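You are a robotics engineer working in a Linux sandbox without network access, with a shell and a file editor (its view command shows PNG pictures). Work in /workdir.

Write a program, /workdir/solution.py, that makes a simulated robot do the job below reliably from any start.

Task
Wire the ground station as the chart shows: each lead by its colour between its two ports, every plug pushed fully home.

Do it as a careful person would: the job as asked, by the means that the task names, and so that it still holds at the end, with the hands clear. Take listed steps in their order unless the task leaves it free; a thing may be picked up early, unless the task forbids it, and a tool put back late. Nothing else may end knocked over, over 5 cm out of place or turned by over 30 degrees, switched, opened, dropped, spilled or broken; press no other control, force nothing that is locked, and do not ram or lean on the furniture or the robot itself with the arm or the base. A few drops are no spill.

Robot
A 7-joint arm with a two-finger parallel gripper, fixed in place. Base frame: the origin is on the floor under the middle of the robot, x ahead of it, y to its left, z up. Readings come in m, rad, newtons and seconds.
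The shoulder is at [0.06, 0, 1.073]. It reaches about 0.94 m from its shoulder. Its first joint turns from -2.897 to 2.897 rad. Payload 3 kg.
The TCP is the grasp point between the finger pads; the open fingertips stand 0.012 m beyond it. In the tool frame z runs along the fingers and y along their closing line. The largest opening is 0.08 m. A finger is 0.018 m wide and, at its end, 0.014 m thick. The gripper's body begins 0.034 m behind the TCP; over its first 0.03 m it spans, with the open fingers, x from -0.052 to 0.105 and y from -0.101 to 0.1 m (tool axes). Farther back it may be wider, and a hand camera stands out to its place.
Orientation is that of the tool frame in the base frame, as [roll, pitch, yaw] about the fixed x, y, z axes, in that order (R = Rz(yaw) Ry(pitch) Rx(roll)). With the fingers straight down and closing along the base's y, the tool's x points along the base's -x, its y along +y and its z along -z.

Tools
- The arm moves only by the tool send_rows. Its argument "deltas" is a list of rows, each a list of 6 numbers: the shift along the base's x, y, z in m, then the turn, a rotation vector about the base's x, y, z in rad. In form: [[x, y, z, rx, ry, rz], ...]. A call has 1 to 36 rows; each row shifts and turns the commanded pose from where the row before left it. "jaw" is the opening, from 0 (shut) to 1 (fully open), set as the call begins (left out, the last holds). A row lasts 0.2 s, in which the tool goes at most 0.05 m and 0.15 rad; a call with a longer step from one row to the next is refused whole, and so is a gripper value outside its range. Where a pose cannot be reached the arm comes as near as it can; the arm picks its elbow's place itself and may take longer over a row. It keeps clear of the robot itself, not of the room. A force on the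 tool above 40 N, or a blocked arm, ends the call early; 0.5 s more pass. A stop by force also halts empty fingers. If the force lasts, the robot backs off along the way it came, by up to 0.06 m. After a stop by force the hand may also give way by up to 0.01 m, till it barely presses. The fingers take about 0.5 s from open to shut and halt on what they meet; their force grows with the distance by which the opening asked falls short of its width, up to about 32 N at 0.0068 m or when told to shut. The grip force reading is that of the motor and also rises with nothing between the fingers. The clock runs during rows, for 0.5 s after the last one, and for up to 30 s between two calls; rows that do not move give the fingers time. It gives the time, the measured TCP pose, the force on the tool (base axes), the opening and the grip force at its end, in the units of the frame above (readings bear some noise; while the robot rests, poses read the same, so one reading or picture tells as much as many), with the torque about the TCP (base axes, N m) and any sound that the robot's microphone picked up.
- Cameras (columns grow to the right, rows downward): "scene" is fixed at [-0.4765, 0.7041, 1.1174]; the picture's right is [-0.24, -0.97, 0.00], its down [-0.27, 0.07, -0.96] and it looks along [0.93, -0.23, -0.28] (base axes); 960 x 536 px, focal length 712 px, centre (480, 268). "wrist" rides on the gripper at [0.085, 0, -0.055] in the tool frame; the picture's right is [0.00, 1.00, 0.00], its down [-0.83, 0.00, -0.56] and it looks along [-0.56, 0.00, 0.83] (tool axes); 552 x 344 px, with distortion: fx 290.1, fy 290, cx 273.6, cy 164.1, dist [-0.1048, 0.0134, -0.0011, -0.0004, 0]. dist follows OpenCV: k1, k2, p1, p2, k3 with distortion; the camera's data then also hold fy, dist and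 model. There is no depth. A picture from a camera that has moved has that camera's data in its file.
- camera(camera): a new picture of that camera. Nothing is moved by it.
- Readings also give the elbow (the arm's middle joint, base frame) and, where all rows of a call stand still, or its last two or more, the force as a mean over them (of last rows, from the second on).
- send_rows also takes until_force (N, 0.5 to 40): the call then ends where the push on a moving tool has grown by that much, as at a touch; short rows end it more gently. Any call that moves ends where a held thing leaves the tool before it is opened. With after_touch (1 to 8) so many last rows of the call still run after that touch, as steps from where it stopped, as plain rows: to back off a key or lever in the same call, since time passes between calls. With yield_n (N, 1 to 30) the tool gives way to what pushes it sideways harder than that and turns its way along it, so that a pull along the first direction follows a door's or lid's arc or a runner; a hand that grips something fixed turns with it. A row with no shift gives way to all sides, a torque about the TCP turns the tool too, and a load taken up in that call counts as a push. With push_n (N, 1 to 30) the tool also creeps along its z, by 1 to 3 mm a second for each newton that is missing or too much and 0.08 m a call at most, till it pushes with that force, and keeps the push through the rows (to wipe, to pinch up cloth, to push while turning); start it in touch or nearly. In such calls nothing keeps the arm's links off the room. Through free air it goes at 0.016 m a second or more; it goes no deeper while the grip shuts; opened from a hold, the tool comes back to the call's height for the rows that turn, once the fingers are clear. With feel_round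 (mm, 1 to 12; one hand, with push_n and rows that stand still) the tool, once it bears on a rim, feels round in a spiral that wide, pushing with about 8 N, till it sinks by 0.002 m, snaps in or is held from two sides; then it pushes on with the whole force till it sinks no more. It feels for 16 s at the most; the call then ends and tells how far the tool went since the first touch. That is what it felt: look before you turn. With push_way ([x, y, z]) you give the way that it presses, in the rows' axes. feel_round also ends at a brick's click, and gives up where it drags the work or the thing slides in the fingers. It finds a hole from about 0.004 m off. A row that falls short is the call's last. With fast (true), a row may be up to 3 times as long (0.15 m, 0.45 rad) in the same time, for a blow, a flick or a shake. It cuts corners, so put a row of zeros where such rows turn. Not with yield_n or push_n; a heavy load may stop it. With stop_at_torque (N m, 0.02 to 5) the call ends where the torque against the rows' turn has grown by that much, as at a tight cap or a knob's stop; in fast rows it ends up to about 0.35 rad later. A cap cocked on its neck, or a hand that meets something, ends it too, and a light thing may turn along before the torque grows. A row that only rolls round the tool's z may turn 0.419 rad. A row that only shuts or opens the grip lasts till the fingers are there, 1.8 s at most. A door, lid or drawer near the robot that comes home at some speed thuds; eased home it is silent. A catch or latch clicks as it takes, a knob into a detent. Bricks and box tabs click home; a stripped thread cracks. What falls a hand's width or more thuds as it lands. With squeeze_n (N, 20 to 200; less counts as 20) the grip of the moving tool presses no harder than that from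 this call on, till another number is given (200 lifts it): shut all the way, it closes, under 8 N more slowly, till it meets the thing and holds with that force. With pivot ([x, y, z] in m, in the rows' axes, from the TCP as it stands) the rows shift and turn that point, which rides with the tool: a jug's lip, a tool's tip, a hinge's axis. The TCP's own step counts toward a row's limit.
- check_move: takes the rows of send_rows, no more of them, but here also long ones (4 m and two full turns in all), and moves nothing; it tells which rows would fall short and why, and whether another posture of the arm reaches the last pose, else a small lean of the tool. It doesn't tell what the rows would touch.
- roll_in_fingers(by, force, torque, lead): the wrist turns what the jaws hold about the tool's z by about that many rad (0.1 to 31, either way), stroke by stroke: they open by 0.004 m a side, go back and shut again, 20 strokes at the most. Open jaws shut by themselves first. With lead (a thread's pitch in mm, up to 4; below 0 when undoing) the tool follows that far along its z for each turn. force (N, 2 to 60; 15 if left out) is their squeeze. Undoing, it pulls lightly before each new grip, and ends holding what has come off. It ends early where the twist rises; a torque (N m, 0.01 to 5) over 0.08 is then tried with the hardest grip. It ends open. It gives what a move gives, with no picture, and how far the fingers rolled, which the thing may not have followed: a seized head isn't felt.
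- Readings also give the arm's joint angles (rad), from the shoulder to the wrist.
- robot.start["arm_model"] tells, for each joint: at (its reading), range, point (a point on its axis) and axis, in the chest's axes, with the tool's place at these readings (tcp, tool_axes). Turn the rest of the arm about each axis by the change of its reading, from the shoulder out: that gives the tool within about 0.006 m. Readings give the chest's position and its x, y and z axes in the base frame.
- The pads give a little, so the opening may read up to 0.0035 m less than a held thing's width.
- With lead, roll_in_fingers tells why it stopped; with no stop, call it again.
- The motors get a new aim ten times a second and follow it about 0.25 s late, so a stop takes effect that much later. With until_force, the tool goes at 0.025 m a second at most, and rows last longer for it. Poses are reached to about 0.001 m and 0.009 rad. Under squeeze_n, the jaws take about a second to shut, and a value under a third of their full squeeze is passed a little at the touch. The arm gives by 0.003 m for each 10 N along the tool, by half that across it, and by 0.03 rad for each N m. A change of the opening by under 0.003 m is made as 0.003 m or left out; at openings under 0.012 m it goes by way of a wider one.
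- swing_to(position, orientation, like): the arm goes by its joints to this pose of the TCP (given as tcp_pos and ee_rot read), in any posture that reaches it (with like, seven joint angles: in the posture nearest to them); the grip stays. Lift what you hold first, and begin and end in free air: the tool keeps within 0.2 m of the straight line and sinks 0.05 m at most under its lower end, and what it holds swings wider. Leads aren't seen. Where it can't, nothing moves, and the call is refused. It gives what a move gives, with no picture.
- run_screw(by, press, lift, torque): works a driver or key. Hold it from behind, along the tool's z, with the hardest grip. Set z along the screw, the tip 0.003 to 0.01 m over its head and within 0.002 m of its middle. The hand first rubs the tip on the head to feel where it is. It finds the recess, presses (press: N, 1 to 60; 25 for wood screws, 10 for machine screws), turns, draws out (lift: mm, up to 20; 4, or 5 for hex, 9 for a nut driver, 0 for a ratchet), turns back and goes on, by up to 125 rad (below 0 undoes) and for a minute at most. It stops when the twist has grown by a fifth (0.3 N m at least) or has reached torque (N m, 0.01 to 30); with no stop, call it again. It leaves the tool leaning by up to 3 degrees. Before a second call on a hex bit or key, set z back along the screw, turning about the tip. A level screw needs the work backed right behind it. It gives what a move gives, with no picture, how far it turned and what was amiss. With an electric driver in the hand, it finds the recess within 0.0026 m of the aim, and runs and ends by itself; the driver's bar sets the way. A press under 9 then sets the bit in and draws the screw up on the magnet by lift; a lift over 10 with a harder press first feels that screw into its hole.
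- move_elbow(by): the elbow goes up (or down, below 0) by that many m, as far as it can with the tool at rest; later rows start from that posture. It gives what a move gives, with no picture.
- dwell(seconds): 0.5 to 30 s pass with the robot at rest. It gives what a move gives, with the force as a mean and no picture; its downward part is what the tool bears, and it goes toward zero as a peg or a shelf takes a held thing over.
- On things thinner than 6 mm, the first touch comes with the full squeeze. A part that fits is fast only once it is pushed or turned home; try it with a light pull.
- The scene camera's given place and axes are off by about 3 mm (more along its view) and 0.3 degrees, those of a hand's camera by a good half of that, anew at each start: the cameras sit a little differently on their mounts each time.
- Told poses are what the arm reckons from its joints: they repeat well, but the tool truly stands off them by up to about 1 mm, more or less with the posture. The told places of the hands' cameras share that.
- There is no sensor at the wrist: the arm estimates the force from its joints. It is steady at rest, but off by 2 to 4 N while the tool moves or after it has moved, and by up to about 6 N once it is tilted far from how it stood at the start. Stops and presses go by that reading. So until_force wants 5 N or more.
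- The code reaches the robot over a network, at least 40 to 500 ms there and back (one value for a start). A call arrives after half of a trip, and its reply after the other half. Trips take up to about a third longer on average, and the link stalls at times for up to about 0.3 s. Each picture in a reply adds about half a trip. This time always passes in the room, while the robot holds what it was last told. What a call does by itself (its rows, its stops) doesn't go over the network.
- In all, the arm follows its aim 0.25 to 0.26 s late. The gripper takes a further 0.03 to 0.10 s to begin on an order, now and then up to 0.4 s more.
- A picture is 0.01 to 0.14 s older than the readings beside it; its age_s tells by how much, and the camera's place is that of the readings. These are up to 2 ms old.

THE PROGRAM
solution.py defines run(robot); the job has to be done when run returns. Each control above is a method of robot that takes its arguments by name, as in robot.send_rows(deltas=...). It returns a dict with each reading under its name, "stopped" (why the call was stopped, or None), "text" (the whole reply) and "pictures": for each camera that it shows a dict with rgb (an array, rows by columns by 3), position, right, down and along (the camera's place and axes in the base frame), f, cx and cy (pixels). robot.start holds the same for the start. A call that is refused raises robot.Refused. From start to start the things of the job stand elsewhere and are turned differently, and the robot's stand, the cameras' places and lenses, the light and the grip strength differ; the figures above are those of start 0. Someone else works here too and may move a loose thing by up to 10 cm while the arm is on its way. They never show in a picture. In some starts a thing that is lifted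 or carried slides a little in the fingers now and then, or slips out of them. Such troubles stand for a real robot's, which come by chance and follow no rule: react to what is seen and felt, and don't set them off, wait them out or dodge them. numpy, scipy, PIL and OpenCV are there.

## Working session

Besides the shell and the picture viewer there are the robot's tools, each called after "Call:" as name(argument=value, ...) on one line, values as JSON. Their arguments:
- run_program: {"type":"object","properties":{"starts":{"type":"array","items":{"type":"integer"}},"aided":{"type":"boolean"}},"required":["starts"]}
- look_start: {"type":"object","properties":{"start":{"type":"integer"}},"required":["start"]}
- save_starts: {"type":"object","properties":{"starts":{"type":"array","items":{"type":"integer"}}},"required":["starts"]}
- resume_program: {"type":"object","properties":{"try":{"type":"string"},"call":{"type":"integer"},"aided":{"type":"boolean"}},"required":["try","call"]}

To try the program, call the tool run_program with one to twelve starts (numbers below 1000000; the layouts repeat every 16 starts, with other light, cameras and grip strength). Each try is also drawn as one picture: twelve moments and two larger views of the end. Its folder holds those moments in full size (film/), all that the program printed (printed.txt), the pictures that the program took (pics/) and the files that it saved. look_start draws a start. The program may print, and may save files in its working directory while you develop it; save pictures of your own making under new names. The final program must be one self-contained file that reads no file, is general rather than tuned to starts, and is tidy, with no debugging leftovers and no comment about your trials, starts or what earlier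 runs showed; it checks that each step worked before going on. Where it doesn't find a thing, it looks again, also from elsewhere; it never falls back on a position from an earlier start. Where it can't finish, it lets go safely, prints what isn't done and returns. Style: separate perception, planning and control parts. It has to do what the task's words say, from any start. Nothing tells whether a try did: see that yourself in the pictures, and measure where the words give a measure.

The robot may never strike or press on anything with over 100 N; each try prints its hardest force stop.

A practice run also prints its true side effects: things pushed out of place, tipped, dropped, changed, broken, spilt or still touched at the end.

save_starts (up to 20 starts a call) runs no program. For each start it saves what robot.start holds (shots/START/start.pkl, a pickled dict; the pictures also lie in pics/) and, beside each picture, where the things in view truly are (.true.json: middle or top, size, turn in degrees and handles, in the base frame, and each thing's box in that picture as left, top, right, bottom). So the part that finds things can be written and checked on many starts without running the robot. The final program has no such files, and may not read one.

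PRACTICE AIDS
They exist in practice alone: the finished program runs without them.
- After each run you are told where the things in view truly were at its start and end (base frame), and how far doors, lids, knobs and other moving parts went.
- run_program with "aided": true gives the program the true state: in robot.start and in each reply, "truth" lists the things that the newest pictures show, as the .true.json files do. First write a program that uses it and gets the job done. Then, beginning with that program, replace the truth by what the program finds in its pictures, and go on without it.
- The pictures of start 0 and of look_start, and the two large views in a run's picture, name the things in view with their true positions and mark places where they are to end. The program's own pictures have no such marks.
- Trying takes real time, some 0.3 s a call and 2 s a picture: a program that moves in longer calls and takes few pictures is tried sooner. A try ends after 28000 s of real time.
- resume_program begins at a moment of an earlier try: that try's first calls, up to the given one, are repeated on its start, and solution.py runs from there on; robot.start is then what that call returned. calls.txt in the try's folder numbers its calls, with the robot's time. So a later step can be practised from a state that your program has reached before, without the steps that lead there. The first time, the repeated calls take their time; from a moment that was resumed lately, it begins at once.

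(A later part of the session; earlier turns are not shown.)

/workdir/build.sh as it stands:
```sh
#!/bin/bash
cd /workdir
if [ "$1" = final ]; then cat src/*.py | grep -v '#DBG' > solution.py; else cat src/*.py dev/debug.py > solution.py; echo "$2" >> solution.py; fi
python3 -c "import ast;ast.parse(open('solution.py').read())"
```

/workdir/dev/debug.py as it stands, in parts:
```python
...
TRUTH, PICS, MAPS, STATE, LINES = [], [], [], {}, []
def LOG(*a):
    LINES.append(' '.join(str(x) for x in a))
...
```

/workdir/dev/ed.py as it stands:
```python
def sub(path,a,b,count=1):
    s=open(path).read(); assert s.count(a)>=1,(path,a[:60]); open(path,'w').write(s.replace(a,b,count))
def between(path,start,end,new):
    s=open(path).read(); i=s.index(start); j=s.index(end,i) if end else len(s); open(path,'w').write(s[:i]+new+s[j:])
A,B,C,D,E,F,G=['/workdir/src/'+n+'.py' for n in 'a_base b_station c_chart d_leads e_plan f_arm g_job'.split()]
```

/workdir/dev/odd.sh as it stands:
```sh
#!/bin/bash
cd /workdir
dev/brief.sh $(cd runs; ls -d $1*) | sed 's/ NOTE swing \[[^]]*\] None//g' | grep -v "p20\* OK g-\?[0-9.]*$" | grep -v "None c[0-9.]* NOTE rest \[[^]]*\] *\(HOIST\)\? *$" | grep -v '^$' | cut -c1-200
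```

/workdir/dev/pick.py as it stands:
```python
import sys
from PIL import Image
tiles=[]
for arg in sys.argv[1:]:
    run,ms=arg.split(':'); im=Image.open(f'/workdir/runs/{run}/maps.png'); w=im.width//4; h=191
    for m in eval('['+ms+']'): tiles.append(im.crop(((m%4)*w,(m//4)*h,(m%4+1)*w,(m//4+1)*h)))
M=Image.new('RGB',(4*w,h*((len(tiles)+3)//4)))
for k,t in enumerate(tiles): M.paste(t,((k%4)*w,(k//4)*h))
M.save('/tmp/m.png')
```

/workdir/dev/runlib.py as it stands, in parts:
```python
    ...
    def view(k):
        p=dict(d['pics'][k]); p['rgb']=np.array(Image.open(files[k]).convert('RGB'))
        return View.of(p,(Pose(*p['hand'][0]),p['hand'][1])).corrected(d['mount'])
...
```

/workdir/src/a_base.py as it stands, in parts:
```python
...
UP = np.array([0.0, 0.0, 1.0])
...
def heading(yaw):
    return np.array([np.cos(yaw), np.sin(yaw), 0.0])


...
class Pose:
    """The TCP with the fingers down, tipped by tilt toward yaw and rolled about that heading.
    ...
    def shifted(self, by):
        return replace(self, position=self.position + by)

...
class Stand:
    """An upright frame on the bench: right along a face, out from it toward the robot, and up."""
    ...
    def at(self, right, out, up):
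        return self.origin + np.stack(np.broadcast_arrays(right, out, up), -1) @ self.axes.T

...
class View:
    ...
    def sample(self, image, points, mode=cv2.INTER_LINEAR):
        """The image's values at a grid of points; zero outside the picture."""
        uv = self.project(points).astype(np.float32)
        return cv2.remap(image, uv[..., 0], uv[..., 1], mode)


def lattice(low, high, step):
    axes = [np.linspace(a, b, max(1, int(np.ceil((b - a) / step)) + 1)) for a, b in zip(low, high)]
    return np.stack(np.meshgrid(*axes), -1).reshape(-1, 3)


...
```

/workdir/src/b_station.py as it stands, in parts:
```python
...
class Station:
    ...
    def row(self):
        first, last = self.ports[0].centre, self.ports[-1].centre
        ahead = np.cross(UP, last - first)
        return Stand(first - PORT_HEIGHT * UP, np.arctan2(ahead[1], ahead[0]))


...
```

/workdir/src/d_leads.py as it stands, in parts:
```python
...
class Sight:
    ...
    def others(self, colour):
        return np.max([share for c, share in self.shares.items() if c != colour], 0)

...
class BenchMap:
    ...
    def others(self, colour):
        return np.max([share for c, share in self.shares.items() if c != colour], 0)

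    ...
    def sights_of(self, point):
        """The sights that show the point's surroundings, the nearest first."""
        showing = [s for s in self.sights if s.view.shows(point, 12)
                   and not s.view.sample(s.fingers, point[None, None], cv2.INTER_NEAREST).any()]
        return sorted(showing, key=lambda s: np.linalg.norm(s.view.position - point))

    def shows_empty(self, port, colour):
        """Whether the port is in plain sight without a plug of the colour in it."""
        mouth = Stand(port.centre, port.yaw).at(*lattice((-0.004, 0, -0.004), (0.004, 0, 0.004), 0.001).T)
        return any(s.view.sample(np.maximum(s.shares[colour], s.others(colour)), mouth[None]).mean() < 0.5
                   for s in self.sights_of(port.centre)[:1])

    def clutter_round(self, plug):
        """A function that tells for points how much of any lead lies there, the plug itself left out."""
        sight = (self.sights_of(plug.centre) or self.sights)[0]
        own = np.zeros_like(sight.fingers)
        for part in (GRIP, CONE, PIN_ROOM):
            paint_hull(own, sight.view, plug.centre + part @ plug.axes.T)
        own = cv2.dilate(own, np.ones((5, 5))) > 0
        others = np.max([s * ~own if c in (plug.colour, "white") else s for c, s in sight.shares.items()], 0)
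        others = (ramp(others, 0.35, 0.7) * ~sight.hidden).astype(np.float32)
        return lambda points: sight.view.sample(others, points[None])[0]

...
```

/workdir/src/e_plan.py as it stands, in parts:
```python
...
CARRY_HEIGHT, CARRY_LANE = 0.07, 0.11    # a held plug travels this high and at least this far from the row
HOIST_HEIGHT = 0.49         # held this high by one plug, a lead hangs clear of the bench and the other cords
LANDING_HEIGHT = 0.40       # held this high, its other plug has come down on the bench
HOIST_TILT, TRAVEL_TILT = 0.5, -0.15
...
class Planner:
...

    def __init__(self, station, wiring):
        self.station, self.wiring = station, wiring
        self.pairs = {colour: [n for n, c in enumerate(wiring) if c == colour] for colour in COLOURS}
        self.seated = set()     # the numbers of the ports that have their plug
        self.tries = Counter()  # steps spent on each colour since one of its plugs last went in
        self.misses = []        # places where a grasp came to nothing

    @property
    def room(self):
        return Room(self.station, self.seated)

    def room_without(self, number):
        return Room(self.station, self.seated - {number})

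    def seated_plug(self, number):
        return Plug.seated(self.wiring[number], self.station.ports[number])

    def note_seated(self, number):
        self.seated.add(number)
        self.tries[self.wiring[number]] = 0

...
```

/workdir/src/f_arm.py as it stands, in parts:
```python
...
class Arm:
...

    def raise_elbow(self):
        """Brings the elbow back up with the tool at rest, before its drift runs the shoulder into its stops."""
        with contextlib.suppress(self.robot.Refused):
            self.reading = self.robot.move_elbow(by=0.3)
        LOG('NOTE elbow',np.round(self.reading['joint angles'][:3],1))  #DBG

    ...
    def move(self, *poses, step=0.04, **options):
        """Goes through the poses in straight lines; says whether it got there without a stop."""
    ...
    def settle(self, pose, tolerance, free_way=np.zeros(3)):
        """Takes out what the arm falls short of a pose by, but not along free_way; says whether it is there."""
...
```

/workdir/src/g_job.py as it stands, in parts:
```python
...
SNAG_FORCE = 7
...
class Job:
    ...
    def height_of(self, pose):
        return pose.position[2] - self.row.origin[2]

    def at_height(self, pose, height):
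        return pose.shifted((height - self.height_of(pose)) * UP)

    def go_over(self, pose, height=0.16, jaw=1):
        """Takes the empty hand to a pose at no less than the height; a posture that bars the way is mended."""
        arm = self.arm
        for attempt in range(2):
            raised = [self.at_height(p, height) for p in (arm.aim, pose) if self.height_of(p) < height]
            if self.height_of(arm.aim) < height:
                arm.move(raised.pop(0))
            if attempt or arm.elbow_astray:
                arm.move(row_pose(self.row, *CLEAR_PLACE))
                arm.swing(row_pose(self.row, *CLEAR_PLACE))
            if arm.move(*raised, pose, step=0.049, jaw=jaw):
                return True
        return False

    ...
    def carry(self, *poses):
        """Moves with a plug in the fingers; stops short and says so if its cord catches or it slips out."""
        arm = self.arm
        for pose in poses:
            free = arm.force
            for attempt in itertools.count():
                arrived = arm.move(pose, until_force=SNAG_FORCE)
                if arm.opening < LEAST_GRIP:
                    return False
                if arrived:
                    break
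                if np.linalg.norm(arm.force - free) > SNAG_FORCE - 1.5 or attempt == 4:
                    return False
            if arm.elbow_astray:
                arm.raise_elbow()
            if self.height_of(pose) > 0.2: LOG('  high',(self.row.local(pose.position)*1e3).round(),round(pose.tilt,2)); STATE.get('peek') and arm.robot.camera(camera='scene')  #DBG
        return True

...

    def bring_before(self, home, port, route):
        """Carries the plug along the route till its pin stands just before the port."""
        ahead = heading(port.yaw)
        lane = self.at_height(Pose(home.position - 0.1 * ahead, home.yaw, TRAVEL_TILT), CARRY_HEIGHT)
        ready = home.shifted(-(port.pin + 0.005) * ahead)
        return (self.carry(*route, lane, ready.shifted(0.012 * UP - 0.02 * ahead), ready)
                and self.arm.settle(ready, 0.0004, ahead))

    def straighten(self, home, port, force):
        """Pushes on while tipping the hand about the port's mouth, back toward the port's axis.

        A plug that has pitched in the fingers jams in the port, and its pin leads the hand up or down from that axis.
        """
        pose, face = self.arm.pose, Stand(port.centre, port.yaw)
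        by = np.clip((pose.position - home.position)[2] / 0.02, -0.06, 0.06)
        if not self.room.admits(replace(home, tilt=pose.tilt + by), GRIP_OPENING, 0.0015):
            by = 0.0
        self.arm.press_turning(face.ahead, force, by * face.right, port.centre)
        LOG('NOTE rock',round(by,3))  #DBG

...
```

```bash
cd /workdir; cp -r src old/src_025; cd dev; python3 - <<'E'
from ed import *
between(D,"        mouth = Stand(port.centre, port.yaw)","    def clutter_round",'''        face = Stand(port.centre, port.yaw)
        mouth = face.at(*lattice((-0.004, 0, -0.004), (0.004, 0, 0.004), 0.001).T)[None]
        grip = face.at(*lattice((-0.004, 0.008, 0), (0.004, 0.026, 0), 0.002).T)[None]
        return any(s.view.sample(np.maximum(s.shares[colour], s.others(colour)), mouth).mean() < 0.5
                   and s.view.sample(s.shares[colour], grip).mean() < 0.8 for s in self.sights_of(port.centre)[:1])

''')
between(F,"    @property\n    def elbow_astray","    def raise_elbow",'''    @property
    def elbow_lean(self):
        """How far the upper arm has rolled from the posture with the elbow upright."""
        return abs(self.reading["joint angles"][2])

''')
sub(G,"if attempt or arm.elbow_astray:","if attempt or arm.elbow_lean > 1.0:")
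sub(G,"            if arm.elbow_astray:\n","            if 0.55 < arm.elbow_lean < np.pi / 2:\n")
between(G,"    def bring_before(","    def straighten(",'''    def bring_before(self, home, port, route):
        """Carries the plug along the route and down to just before the port, from above the cords that bow there."""
        ahead = heading(port.yaw)
        lane = self.at_height(Pose(home.position - 0.1 * ahead, home.yaw, TRAVEL_TILT), APPROACH_HEIGHT)
        ready = home.shifted(-(port.pin + 0.005) * ahead)
        over = self.at_height(ready, APPROACH_HEIGHT - 0.01).shifted(-0.012 * ahead)
        return (self.carry(*route, lane, over, ready.shifted(0.004 * (UP - ahead)), ready)
                and self.arm.settle(ready, 0.0004, ahead))

''')
sub(E,"HOIST_HEIGHT = 0.49 ","APPROACH_HEIGHT = 0.10      # and comes to its port from this height\nHOIST_HEIGHT = 0.49 ")
sub(G,'''    def go_over(self, pose, height=0.16, jaw=1):''','''    def rise(self, pose):
        """Takes the empty hand straight up; a cord that catches on a finger is shed by dipping and stepping aside."""
        arm = self.arm
        for aside in (-self.row.ahead, self.row.right, -2 * self.row.right):
            if arm.move(pose, until_force=2 * SNAG_FORCE) or not arm.reading["stopped"]:
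                return
            LOG('NOTE shed',round(self.height_of(arm.aim),3))  #DBG
            dipped = self.at_height(arm.aim, max(self.height_of(arm.aim) - 0.04, CARRY_HEIGHT))
            arm.move(dipped, dipped.shifted(0.03 * aside), until_force=SNAG_FORCE)
            pose = self.at_height(arm.aim, self.height_of(pose))
        arm.move(pose)

    def go_over(self, pose, height=0.16, jaw=1):''')
sub(G,"                arm.move(raised.pop(0))\n","                self.rise(raised.pop(0))\n")
E
cat > shed.py <<'E'

def run(robot):
    job=Job(robot); arm=job.arm; p=arm.pose
    job.row=Stand(np.array([0.3,0.7,0.74]),p.yaw)
    job.rise(job.at_height(arm.aim,0.16))
    print('\n'.join(l[:110] for l in LINES)); print(job.height_of(arm.pose))
E
cd ..; ./build.sh dev "$(cat dev/shed.py)"
```

```text
(no output)
```

Call:
resume_program(try="025_start193", call=277)

```text
start 193: the program ran to its end; ended at 550 s after 3 calls; force stops 0; side effects: none; picture: runs/026_start193/film.png
truly, at the start (base frame, m): red lead middle [0.153, 0.617, 0.743]; red plug middle [0.259, 0.681, 0.746], turned -73.0 degrees; red plug middle [0.276, 0.623, 0.746], turned -73.0 degrees; white lead middle [0.25, 0.504, 0.743]; white plug middle [0.359, 0.568, 0.746], turned -73.0 degrees; white plug middle [0.376, 0.511, 0.746], turned -73.0 degrees; green lead middle [0.358, 0.406, 0.743]; green plug middle [0.435, 0.503, 0.746], turned -52.0 degrees; green plug middle [0.471, 0.455, 0.746], turned -52.0 degrees; yellow lead middle [0.438, 0.269, 0.744]; yellow plug middle [0.466, 0.39, 0.746], turned -31.0 degrees; yellow plug middle [0.519, 0.366, 0.746], turned -29.0 degrees; blue lead middle [0.47, 0.233, 0.744]; blue plug middle [0.584, 0.285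, 0.746], turned -78.0 degrees; blue plug middle [0.589, 0.23, 0.746], turned -74.0 degrees
truly, at the end (base frame, m): red lead middle [0.02, 0.65, 0.743]; red plug middle [0.037, 0.778, 0.746], turned -14.0 degrees; red plug middle [0.086, 0.747, 0.746], turned -25.0 degrees; white lead middle [0.103, 0.576, 0.743]; white plug middle [0.118, 0.704, 0.746], turned -17.0 degrees; white plug middle [0.17, 0.678, 0.746], turned -24.0 degrees; green lead middle [0.268, 0.588, 0.756]; green plug middle [0.302, 0.717, 0.775], turned -45.0 degrees; green plug middle [0.398, 0.621, 0.776], turned -45.0 degrees; yellow lead middle [0.415, 0.526, 0.791]; yellow plug middle [0.337, 0.685, 0.776], turned -44.0 degrees; yellow plug middle [0.556, 0.465, 0.776], turned -45.0 degrees; blue lead middle [0.39, 0.47, 0.765]; blue plug middle [0.43, 0.589, 0.777], turned -45.0 degrees; blue plug middle [0.522, 0.497, 0.776], turned -45.0 degrees; wiring chart middle [0.637, 0.741, 0.963], turned -46.0 degrees
 send 2 {'until_force': 14} t 543.4 err [ -1.7  -4.4 -41.5] 0.037 F [-2.   0.2 -6.6] w 0.0228  stopped in row 
NOTE shed 0.119
 send 3 {'until_force': 7} t 546.7 err [0.5 2.3 3.6] 0.016 F [-1.3  3.2 -0.7] w 0.0228   q [ 0.4  0.6  0.4  2.
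 send 2 {'until_force': 14} t 550.4 err [-0.7  0.   0.2] 0.002 F [ 0.   3.9 -1.6] w 0.0228   q [ 0.3  0.5  0.5
0.1602
```

```bash
cd /workdir; ./build.sh dev ""; python3 -c "import solution"
```

```text
(no output)
```

Call:
run_program(starts=[193,207,209,211,212,216])

```text
start 193: the program ran to its end; ended at 871 s after 422 calls; force stops 0; side effects: none; picture: runs/027_start193/film.png
truly, at the start (base frame, m): red lead middle [0.153, 0.617, 0.743]; red plug middle [0.259, 0.681, 0.746], turned -73.0 degrees; red plug middle [0.276, 0.623, 0.746], turned -73.0 degrees; white lead middle [0.25, 0.504, 0.743]; white plug middle [0.359, 0.568, 0.746], turned -73.0 degrees; white plug middle [0.376, 0.511, 0.746], turned -73.0 degrees; green lead middle [0.358, 0.406, 0.743]; green plug middle [0.435, 0.503, 0.746], turned -52.0 degrees; green plug middle [0.471, 0.455, 0.746], turned -52.0 degrees; yellow lead middle [0.438, 0.269, 0.744]; yellow plug middle [0.466, 0.39, 0.746], turned -31.0 degrees; yellow plug middle [0.519, 0.366, 0.746], turned -29.0 degrees; blue lead middle [0.47, 0.233, 0.744]; blue plug middle [0.584, 0.285, 0.746], turned -78.0 degrees; blue plug middle [0.589, 0.23, 0.746], turned -74.0 degrees
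truly, at the end (base frame, m): red lead middle [0.497, 0.397, 0.768]; red plug middle [0.658, 0.361, 0.776], turned -45.0 degrees; red plug middle [0.463, 0.556, 0.776], turned -45.0 degrees; white lead middle [0.562, 0.296, 0.757]; white plug middle [0.589, 0.433, 0.776], turned -45.0 degrees; white plug middle [0.694, 0.329, 0.776], turned -45.0 degrees; green lead middle [0.269, 0.588, 0.756]; green plug middle [0.302, 0.718, 0.776], turned -45.0 degrees; green plug middle [0.398, 0.621, 0.776], turned -45.0 degrees; yellow lead middle [0.399, 0.51, 0.765]; yellow plug middle [0.337, 0.685, 0.776], turned -44.0 degrees; yellow plug middle [0.556, 0.466, 0.776], turned -46.0 degrees; blue lead middle [0.392, 0.466, 0.759]; blue plug middle [0.43, 0.589, 0.776], turned -45.0 degrees; blue plug middle [0.522, 0.497, 0.776], turned -45.0 degrees
All five leads are wired as the chart shows.
seated 10 t 871.0 surveys 15

start 207: the program ran to its end; ended at 865 s after 423 calls; force stops 0; side effects: none; picture: runs/027_start207/film.png
truly, at the start (base frame, m): red lead middle [-0.001, 0.594, 0.743]; red plug middle [0.107, 0.652, 0.746], turned -76.0 degrees; red plug middle [0.122, 0.594, 0.746], turned -76.0 degrees; white lead middle [0.188, 0.434, 0.743]; white plug middle [0.264, 0.534, 0.746], turned -51.0 degrees; white plug middle [0.302, 0.487, 0.746], turned -51.0 degrees; green lead middle [0.236, 0.3, 0.745]; green plug middle [0.286, 0.414, 0.747], turned -34.0 degrees; green plug middle [0.327, 0.381, 0.749], turned -36.0 degrees; yellow lead middle [0.288, 0.351, 0.743]; yellow plug middle [0.397, 0.414, 0.746], turned -74.0 degrees; yellow plug middle [0.413, 0.356, 0.746], turned -74.0 degrees; blue lead middle [0.402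, 0.239, 0.743]; blue plug middle [0.479, 0.335, 0.746], turned -53.0 degrees; blue plug middle [0.515, 0.287, 0.746], turned -53.0 degrees
truly, at the end (base frame, m): red lead middle [0.393, 0.362, 0.767]; red plug middle [0.552, 0.326, 0.776], turned -45.0 degrees; red plug middle [0.357, 0.521, 0.776], turned -45.0 degrees; white lead middle [0.457, 0.271, 0.767]; white plug middle [0.588, 0.293, 0.776], turned -45.0 degrees; white plug middle [0.483, 0.398, 0.776], turned 128.0 degrees; green lead middle [0.161, 0.555, 0.755]; green plug middle [0.196, 0.682, 0.776], turned -45.0 degrees; green plug middle [0.292, 0.586, 0.776], turned -45.0 degrees; yellow lead middle [0.28, 0.481, 0.759]; yellow plug middle [0.231, 0.65, 0.776], turned -45.0 degrees; yellow plug middle [0.45, 0.431, 0.776], turned -45.0 degrees; blue lead middle [0.29, 0.425, 0.756]; blue plug middle [0.324, 0.553, 0.776], turned -45.0 degrees; blue plug middle [0.416, 0.462, 0.776], turned -45.0 degrees
All five leads are wired as the chart shows.
seated 10 t 864.5 surveys 15

start 209: the program ran to its end; ended at 967 s after 466 calls; force stops 0; side effects: none; picture: runs/027_start209/film.png
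truly, at the start (base frame, m): red lead middle [0.153, 0.617, 0.743]; red plug middle [0.259, 0.681, 0.746], turned -73.0 degrees; red plug middle [0.276, 0.623, 0.746], turned -73.0 degrees; white lead middle [0.25, 0.504, 0.743]; white plug middle [0.359, 0.568, 0.746], turned -73.0 degrees; white plug middle [0.376, 0.511, 0.746], turned -73.0 degrees; green lead middle [0.358, 0.406, 0.743]; green plug middle [0.435, 0.503, 0.746], turned -52.0 degrees; green plug middle [0.471, 0.455, 0.746], turned -52.0 degrees; yellow lead middle [0.438, 0.269, 0.744]; yellow plug middle [0.466, 0.39, 0.746], turned -31.0 degrees; yellow plug middle [0.519, 0.366, 0.746], turned -29.0 degrees; blue lead middle [0.47, 0.233, 0.744]; blue plug middle [0.584, 0.285, 0.746], turned -78.0 degrees; blue plug middle [0.589, 0.23, 0.746], turned -74.0 degrees
truly, at the end (base frame, m): red lead middle [0.499, 0.398, 0.766]; red plug middle [0.658, 0.361, 0.775], turned -45.0 degrees; red plug middle [0.463, 0.556, 0.776], turned -45.0 degrees; white lead middle [0.563, 0.307, 0.767]; white plug middle [0.693, 0.329, 0.776], turned -45.0 degrees; white plug middle [0.589, 0.433, 0.776], turned 176.0 degrees; green lead middle [0.269, 0.588, 0.754]; green plug middle [0.302, 0.717, 0.775], turned -45.0 degrees; green plug middle [0.398, 0.621, 0.776], turned -45.0 degrees; yellow lead middle [0.39, 0.518, 0.762]; yellow plug middle [0.556, 0.466, 0.776], turned 152.0 degrees; yellow plug middle [0.337, 0.685, 0.776], turned -45.0 degrees; blue lead middle [0.397, 0.459, 0.758]; blue plug middle [0.43, 0.589, 0.776], turned -45.0 degrees; blue plug middle [0.522, 0.497, 0.776], turned -45.0 degrees
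All five leads are wired as the chart shows.
seated 10 t 967.2 surveys 16

start 211: the program ran to its end; ended at 907 s after 409 calls; force stops 0; side effects: none; picture: runs/027_start211/film.png
truly, at the start (base frame, m): red lead middle [0.239, 0.616, 0.743]; red plug middle [0.333, 0.696, 0.746], turned -64.0 degrees; red plug middle [0.359, 0.643, 0.746], turned -64.0 degrees; white lead middle [0.394, 0.389, 0.743]; white plug middle [0.428, 0.511, 0.746], turned -28.0 degrees; white plug middle [0.477, 0.48, 0.746], turned -31.0 degrees; green lead middle [0.477, 0.352, 0.744]; green plug middle [0.555, 0.448, 0.746], turned -51.0 degrees; green plug middle [0.59, 0.402, 0.746], turned -56.0 degrees; yellow lead middle [0.542, 0.321, 0.743]; yellow plug middle [0.646, 0.39, 0.746], turned -71.0 degrees; yellow plug middle [0.666, 0.333, 0.746], turned -70.0 degrees; blue lead middle [0.542, 0.156, 0.743]; blue plug middle [0.633, 0.239, 0.746], turned -62.0 degrees; blue plug middle [0.662, 0.187, 0.746], turned -62.0 degrees
truly, at the end (base frame, m): red lead middle [0.606, 0.363, 0.767]; red plug middle [0.764, 0.326, 0.776], turned -45.0 degrees; red plug middle [0.569, 0.521, 0.776], turned -45.0 degrees; white lead middle [0.669, 0.272, 0.767]; white plug middle [0.8, 0.293, 0.776], turned -45.0 degrees; white plug middle [0.695, 0.398, 0.776], turned -94.0 degrees; green lead middle [0.373, 0.555, 0.755]; green plug middle [0.408, 0.682, 0.776], turned -45.0 degrees; green plug middle [0.504, 0.586, 0.776], turned -45.0 degrees; yellow lead middle [0.492, 0.481, 0.759]; yellow plug middle [0.443, 0.65, 0.776], turned -45.0 degrees; yellow plug middle [0.663, 0.431, 0.776], turned -45.0 degrees; blue lead middle [0.502,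 0.425, 0.757]; blue plug middle [0.537, 0.553, 0.776], turned -45.0 degrees; blue plug middle [0.628, 0.462, 0.776], turned -45.0 degrees
All five leads are wired as the chart shows.
seated 10 t 906.4 surveys 14

start 212: the program ran to its end; ended at 854 s after 426 calls; force stops 0; side effects: none; picture: runs/027_start212/film.png
truly, at the start (base frame, m): red lead middle [0.033, 0.517, 0.743]; red plug middle [0.063, 0.636, 0.746], turned -29.0 degrees; red plug middle [0.116, 0.607, 0.746], turned -29.0 degrees; white lead middle [0.137, 0.433, 0.744]; white plug middle [0.165, 0.555, 0.746], turned -24.0 degrees; white plug middle [0.219, 0.529, 0.746], turned -30.0 degrees; green lead middle [0.182, 0.392, 0.743]; green plug middle [0.245, 0.497, 0.746], turned -41.0 degrees; green plug middle [0.287, 0.456, 0.746], turned -45.0 degrees; yellow lead middle [0.309, 0.31, 0.743]; yellow plug middle [0.356, 0.427, 0.746], turned -36.0 degrees; yellow plug middle [0.404, 0.392, 0.746], turned -36.0 degrees; blue lead middle [0.345, 0.173, 0.743]; blue plug middle [0.389, 0.287, 0.746], turned -35.0 degrees; blue plug middle [0.438, 0.253, 0.746], turned -35.0 degrees; wiring chart middle [0.507, 0.734, 0.963], turned -48.0 degrees
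truly, at the end (base frame, m): red lead middle [0.358, 0.398, 0.767]; red plug middle [0.517, 0.361, 0.776], turned -45.0 degrees; red plug middle [0.322, 0.556, 0.776], turned -45.0 degrees; white lead middle [0.42, 0.297, 0.756]; white plug middle [0.448, 0.433, 0.776], turned -45.0 degrees; white plug middle [0.552, 0.329, 0.776], turned -45.0 degrees; green lead middle [0.126, 0.589, 0.755]; green plug middle [0.16, 0.717, 0.776], turned -45.0 degrees; green plug middle [0.256, 0.621, 0.776], turned -45.0 degrees; yellow lead middle [0.244, 0.516, 0.759]; yellow plug middle [0.196, 0.685, 0.776], turned -45.0 degrees; yellow plug middle [0.415, 0.466, 0.776], turned -45.0 degrees; blue lead middle [0.255, 0.46, 0.757]; blue plug middle [0.289, 0.589, 0.776], turned -45.0 degrees; blue plug middle [0.381, 0.497, 0.776], turned -45.0 degrees
All five leads are wired as the chart shows.
seated 10 t 854.5 surveys 15

start 216: the program ran to its end; ended at 1077 s after 445 calls; force stops 0; side effects: none; picture: runs/027_start216/film.png
truly, at the start (base frame, m): red lead middle [0.433, 0.198, 0.743]; red plug middle [0.556, 0.188, 0.746], turned -109.0 degrees; red plug middle [0.537, 0.131, 0.746], turned -109.0 degrees; white lead middle [0.513, 0.036, 0.743]; white plug middle [0.631, 0.079, 0.746], turned -84.0 degrees; white plug middle [0.637, 0.019, 0.746], turned -84.0 degrees; green lead middle [0.442, -0.085, 0.743]; green plug middle [0.564, -0.069, 0.746], turned -96.0 degrees; green plug middle [0.558, -0.129, 0.746], turned -96.0 degrees; yellow lead middle [0.426, -0.25, 0.744]; yellow plug middle [0.543, -0.203, 0.746], turned -83.0 degrees; yellow plug middle [0.549, -0.255, 0.746], turned -77.0 degrees; blue lead middle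 [0.43, -0.307, 0.744]; blue plug middle [0.553, -0.332, 0.746], turned -114.0 degrees; blue plug middle [0.523, -0.383, 0.746], turned -117.0 degrees
truly, at the end (base frame, m): red lead middle [0.581, -0.17, 0.766]; red plug middle [0.671, -0.31, 0.776], turned -90.0 degrees; red plug middle [0.671, -0.034, 0.776], turned 96.0 degrees; white lead middle [0.566, -0.281, 0.767]; white plug middle [0.673, -0.358, 0.776], turned -90.0 degrees; white plug middle [0.673, -0.21, 0.776], turned -82.0 degrees; green lead middle [0.556, 0.127, 0.756]; green plug middle [0.671, 0.194, 0.776], turned -90.0 degrees; green plug middle [0.67, 0.058, 0.776], turned -90.0 degrees; yellow lead middle [0.589, -0.008, 0.765]; yellow plug middle [0.673, -0.164, 0.776], turned 90.0 degrees; yellow plug middle [0.673, 0.146, 0.776], turned -90.0 degrees; blue lead middle [0.563, -0.052, 0.761]; blue plug middle [0.671, 0.012, 0.776], turned 90.0 degrees; blue plug middle [0.671, -0.118, 0.776], turned 90.0 degrees
All five leads are wired as the chart shows.
seated 10 t 1076.4 surveys 15
```

```bash
cd /workdir; dev/odd.sh 027 | sed 's/NOTE //g'; python3 dev/pick.py "027_start193:14" "027_start207:14" "027_start209:15" "027_start211:13" "027_start212:14" "027_start216:14" "027_start211:10" "027_start216:11"
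```

```text
# 027_start193
m14 0/0 0:-0.3/93 1:-0.5/90 2:-0.5/93 3:-0.2/94 4:-2.0/94 5:-0.7/94 6:-0.6/88 7:-0.7/94 8:-0.8/92 9:-1.2/92
# 027_start207
m3 10/10 white@189>None c0.4 rest [-62. 152.] elbow [1.3 0.6 0.3]
m14 0/0 0:-0.4/93 1:-0.6/92 2:-0.3/92 3:-0.4/92 4:-1.8/94 5:-1.2/93 6:-1.2/88 7:-1.6/94 8:-1.5/92 9:-2.4/94
# 027_start209
m3 10/10 white@196>None c0.0 rest [-62. 142.] elbow [1.2 0.5 0.3]
m7 7/7 yellow@336>6 c2.3 elbow [0.5 0.5 0.2] p20 p24 rock -0.036 p30 rock -0.011 p30 rock -0.06 FAIL g7.4 REFUSED 0.0122 rest [295. 168.]
m11 4/4 white@-121>9 c0.0 HOIST [390. 108.] p20 p24* rock -0.028 OK g-0.6
m14 1/1 red@-71>8 c0.4 p20 p24* rock 0.0 OK g0.4
m15 0/0 0:-0.0/92 1:-0.7/92 2:0.3/92 3:0.5/92 4:-1.2/94 5:-0.5/94 6:-0.7/89 7:-0.9/94 8:1.4/92 9:0.3/93
# 027_start211
m1 10/10 red@-6>None c0.0 elbow [ 1.5  0.8 -0.4] rest [-171.  162.]
m9 4/4 white@-122>9 c0.2 HOIST [390. 108.] p20 p24* rock 0.047 OK g-0.3
m13 0/0 0:0.2/93 1:-0.2/92 2:-0.4/92 3:-0.1/93 4:-1.9/94 5:-0.9/94 6:-0.9/90 7:-1.5/94 8:-0.3/91 9:-1.9/93
# 027_start212
m3 10/10 white@-38>None c0.2 rest [-82. 162.] elbow [1.3 0.5 0.4]
m14 0/0 0:-0.2/93 1:-0.5/93 2:-0.5/93 3:-0.1/94 4:-2.2/94 5:-1.3/93 6:-1.2/88 7:-1.5/93 8:-1.0/92 9:-1.3/93
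# 027_start216
m1 10/10 red@61>None c0.2 rest [-171.  162.] elbow [0.1 0.3 0.5]
m14 0/0 0:-0.6/93 1:-0.9/92 2:-0.5/92 3:-0.3/94 4:-2.4/94 5:-1.1/93 6:-1.1/89 7:-1.3/94 8:-1.1/92 9:-1.5/92
```

View /tmp/m.png

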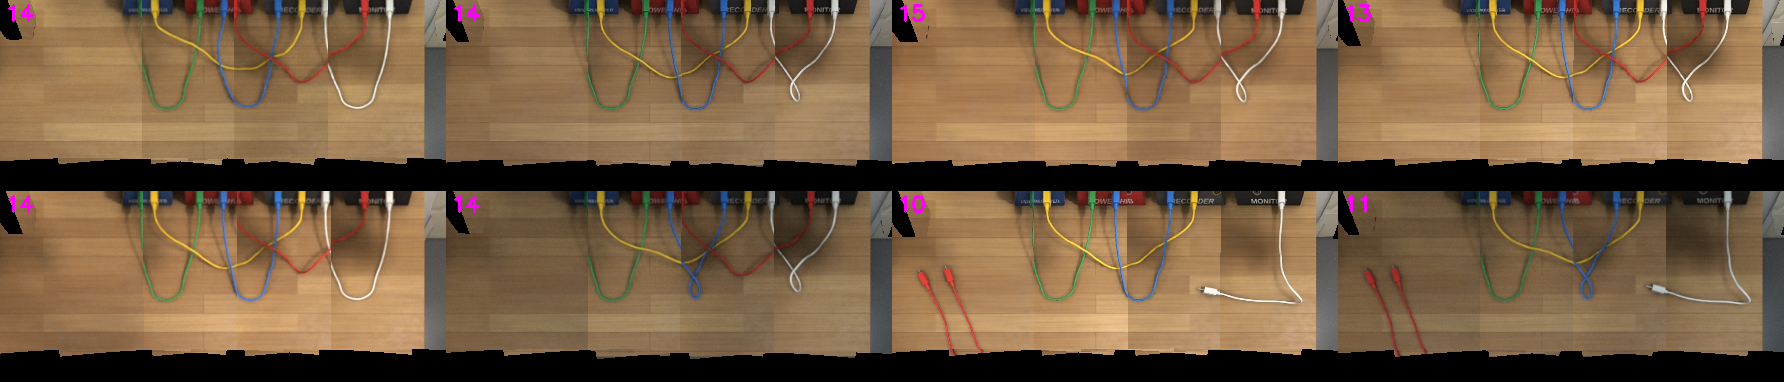

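```bash
cd /workdir && cat build.sh && wc -l src/*.py && cat src/a_base.py
```

```text
#!/bin/bash
cd /workdir
if [ "$1" = final ]; then cat src/*.py | grep -v '#DBG' > solution.py; else cat src/*.py dev/debug.py > solution.py; echo "$2" >> solution.py; fi
python3 -c "import ast;ast.parse(open('solution.py').read())"
  195 src/a_base.py
  206 src/b_station.py
   67 src/c_chart.py
  299 src/d_leads.py
  414 src/e_plan.py
  130 src/f_arm.py
  397 src/g_job.py
 1708 total
"""Wires the ground station: reads the chart, then plugs in each lead, plug by plug.

The file has four parts: geometry, perception, planning and control.
Lengths are in metres and angles in radians, in the robot's base frame unless said otherwise.
"""
import contextlib
import itertools
from collections import Counter
from dataclasses import astuple, dataclass, replace
from functools import cached_property

import cv2
import numpy as np
from scipy.ndimage import gaussian_filter1d, map_coordinates
from scipy.optimize import least_squares
from scipy.spatial.transform import Rotation

# ======================================================================================
# Geometry: the measures of the things, frames and cameras
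# ======================================================================================

UP = np.array([0.0, 0.0, 1.0])
COLOURS = ("red", "green", "blue", "yellow", "white")


@dataclass(frozen=True)
class DeviceType:
    name: str
    shade: int      # channel in case_masks: blue, red or dark
    middle: float   # usual place along the row, from the first port
    width: float
    depth: float
    ports: tuple    # (label, offset to the right of the middle, length of the pin that it takes)


POWER_PIN, VIDEO_PIN = 0.009, 0.013
DEVICE_TYPES = (
    DeviceType("receiver", 0, 0.024, 0.108, 0.072, (("POWER", -0.024, POWER_PIN), ("OUT", 0.024, VIDEO_PIN))),
    DeviceType("hub", 1, 0.182, 0.148, 0.082,
               (("9 V", -0.046, POWER_PIN), ("5 V", 0.0, POWER_PIN), ("12 V", 0.046, POWER_PIN))),
    DeviceType("recorder", 2, 0.358, 0.148, 0.076,
               (("POWER", -0.046, POWER_PIN), ("IN", 0.0, VIDEO_PIN), ("OUT", 0.046, VIDEO_PIN))),
    DeviceType("monitor", 2, 0.528, 0.136, 0.058, (("POWER", -0.024, POWER_PIN), ("IN", 0.024, VIDEO_PIN))),
)
ROW_LENGTH = 0.552      # first port to last port
CASE_HEIGHT = 0.066
PORT_HEIGHT = 0.036
USUAL_BENCH_Z = 0.74    # first guess only; the bench's height is measured

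BODY_LENGTH, BODY_WIDTH = 0.028, 0.013      # a plug's grip
RELIEF_LENGTH = 0.011                       # the cone between grip and cord
CORD_LENGTH = 0.42


def unit(v):
    return v / np.linalg.norm(v)


def heading(yaw):
    return np.array([np.cos(yaw), np.sin(yaw), 0.0])


def wrap(angle):
    return (angle + np.pi) % (2 * np.pi) - np.pi


def turn(vector):
    return Rotation.from_rotvec(vector).as_matrix()


TOOL_TO_LEVEL = np.diag([-1.0, 1.0, -1.0])


@dataclass(frozen=True)
class Pose:
    """The TCP with the fingers down, tipped by tilt toward yaw and rolled about that heading.

    The camera trails behind. The yaw is not wrapped, so it also says which way round the wrist has gone.
    """
    position: np.ndarray
    yaw: float
    tilt: float
    roll: float = 0.0

    @classmethod
    def of(cls, reading, near_yaw):
        level = Rotation.from_euler("xyz", reading["ee_rot"]).as_matrix() @ TOOL_TO_LEVEL
        yaw, roll, pitch = Rotation.from_matrix(level).as_euler("ZXY")
        return cls(np.array(reading["tcp_pos"]), near_yaw + wrap(yaw - near_yaw), -pitch, roll)

    @cached_property
    def axes(self):
        """The hand's forward, left and up; up runs from the fingertips to the wrist."""
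        return Rotation.from_euler("ZXY", [self.yaw, self.roll, -self.tilt]).as_matrix()

    def shifted(self, by):
        return replace(self, position=self.position + by)

    def angle_to(self, other):
        return abs(other.yaw - self.yaw) + np.hypot(other.tilt - self.tilt, other.roll - self.roll)

    def toward(self, other, share):
        return Pose(*(a + share * (b - a) for a, b in zip(astuple(self), astuple(other))))


@dataclass(frozen=True)
class Stand:
    """An upright frame on the bench: right along a face, out from it toward the robot, and up."""
    origin: np.ndarray
    yaw: float      # the heading into the face

    @property
    def ahead(self):
        return heading(self.yaw)

    @property
    def right(self):
        return np.cross(self.ahead, UP)

    @cached_property
    def axes(self):
        return np.column_stack([self.right, -self.ahead, UP])

    def at(self, right, out, up):
        return self.origin + np.stack(np.broadcast_arrays(right, out, up), -1) @ self.axes.T

    def local(self, points):
        return (points - self.origin) @ self.axes


@dataclass
class View:
    """A picture with its camera. The axes' columns are right, down and along."""
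    rgb: np.ndarray
    position: np.ndarray
    axes: np.ndarray
    focal: np.ndarray
    centre: np.ndarray
    dist: np.ndarray
    hand: tuple = None      # (pose, opening) for the wrist camera

    @classmethod
    def of(cls, picture, hand=None):
        axes = np.column_stack([picture["right"], picture["down"], picture["along"]])
        return cls(np.ascontiguousarray(picture["rgb"]), np.array(picture["position"], float), axes,
                   np.array([picture["f"], picture.get("fy", picture["f"])]),
                   np.array([picture["cx"], picture["cy"]]), np.array(picture.get("dist", [0.0] * 5), float), hand)

    def corrected(self, mount):
        """The view with the camera shifted and turned on its mount by six numbers in its own axes."""
        return replace(self, position=self.position + self.axes @ mount[:3], axes=self.axes @ turn(mount[3:]))

    def project(self, points):
        """Pixels of the points; those behind the camera or far outside its field land far off the picture."""
        p = (np.asarray(points) - self.position) @ self.axes
        depth = np.maximum(p[..., 2], 1e-4)
        x, y = p[..., 0] / depth, p[..., 1] / depth
        k1, k2, p1, p2, k3 = self.dist
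        r2 = x * x + y * y
        gain = 1 + r2 * (k1 + r2 * (k2 + r2 * k3))
        bent = np.stack([x * gain + 2 * p1 * x * y + p2 * (r2 + 2 * x * x),
                         y * gain + p1 * (r2 + 2 * y * y) + 2 * p2 * x * y], -1)
        return np.clip(bent * self.focal + self.centre, -5000, 5000)

    def rays(self, pixels):
        flat = ((np.asarray(pixels, float) - self.centre) / self.focal).reshape(-1, 1, 2)
        xy = cv2.undistortPoints(flat, np.eye(3), self.dist).reshape(-1, 2)
        return (np.column_stack([xy, np.ones(len(xy))]) @ self.axes.T).reshape(np.shape(pixels)[:-1] + (3,))

    def on_level(self, pixels, z):
        rays = self.rays(pixels)
        return self.position + rays * ((z - self.position[2]) / rays[..., 2:])

    def shows(self, point, margin):
        u, v = self.project(point)
        return margin < u < self.rgb.shape[1] - margin and margin < v < self.rgb.shape[0] - margin

    def sample(self, image, points, mode=cv2.INTER_LINEAR):
        """The image's values at a grid of points; zero outside the picture."""
        uv = self.project(points).astype(np.float32)
        return cv2.remap(image, uv[..., 0], uv[..., 1], mode)


def lattice(low, high, step):
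    axes = [np.linspace(a, b, max(1, int(np.ceil((b - a) / step)) + 1)) for a, b in zip(low, high)]
    return np.stack(np.meshgrid(*axes), -1).reshape(-1, 3)


def box_corners(low, high):
    return np.array(list(itertools.product(*zip(low, high))))


def paint_hull(mask, view, points):
    cv2.fillConvexPoly(mask, cv2.convexHull(np.rint(view.project(points)).astype(np.int32)), 1)
```

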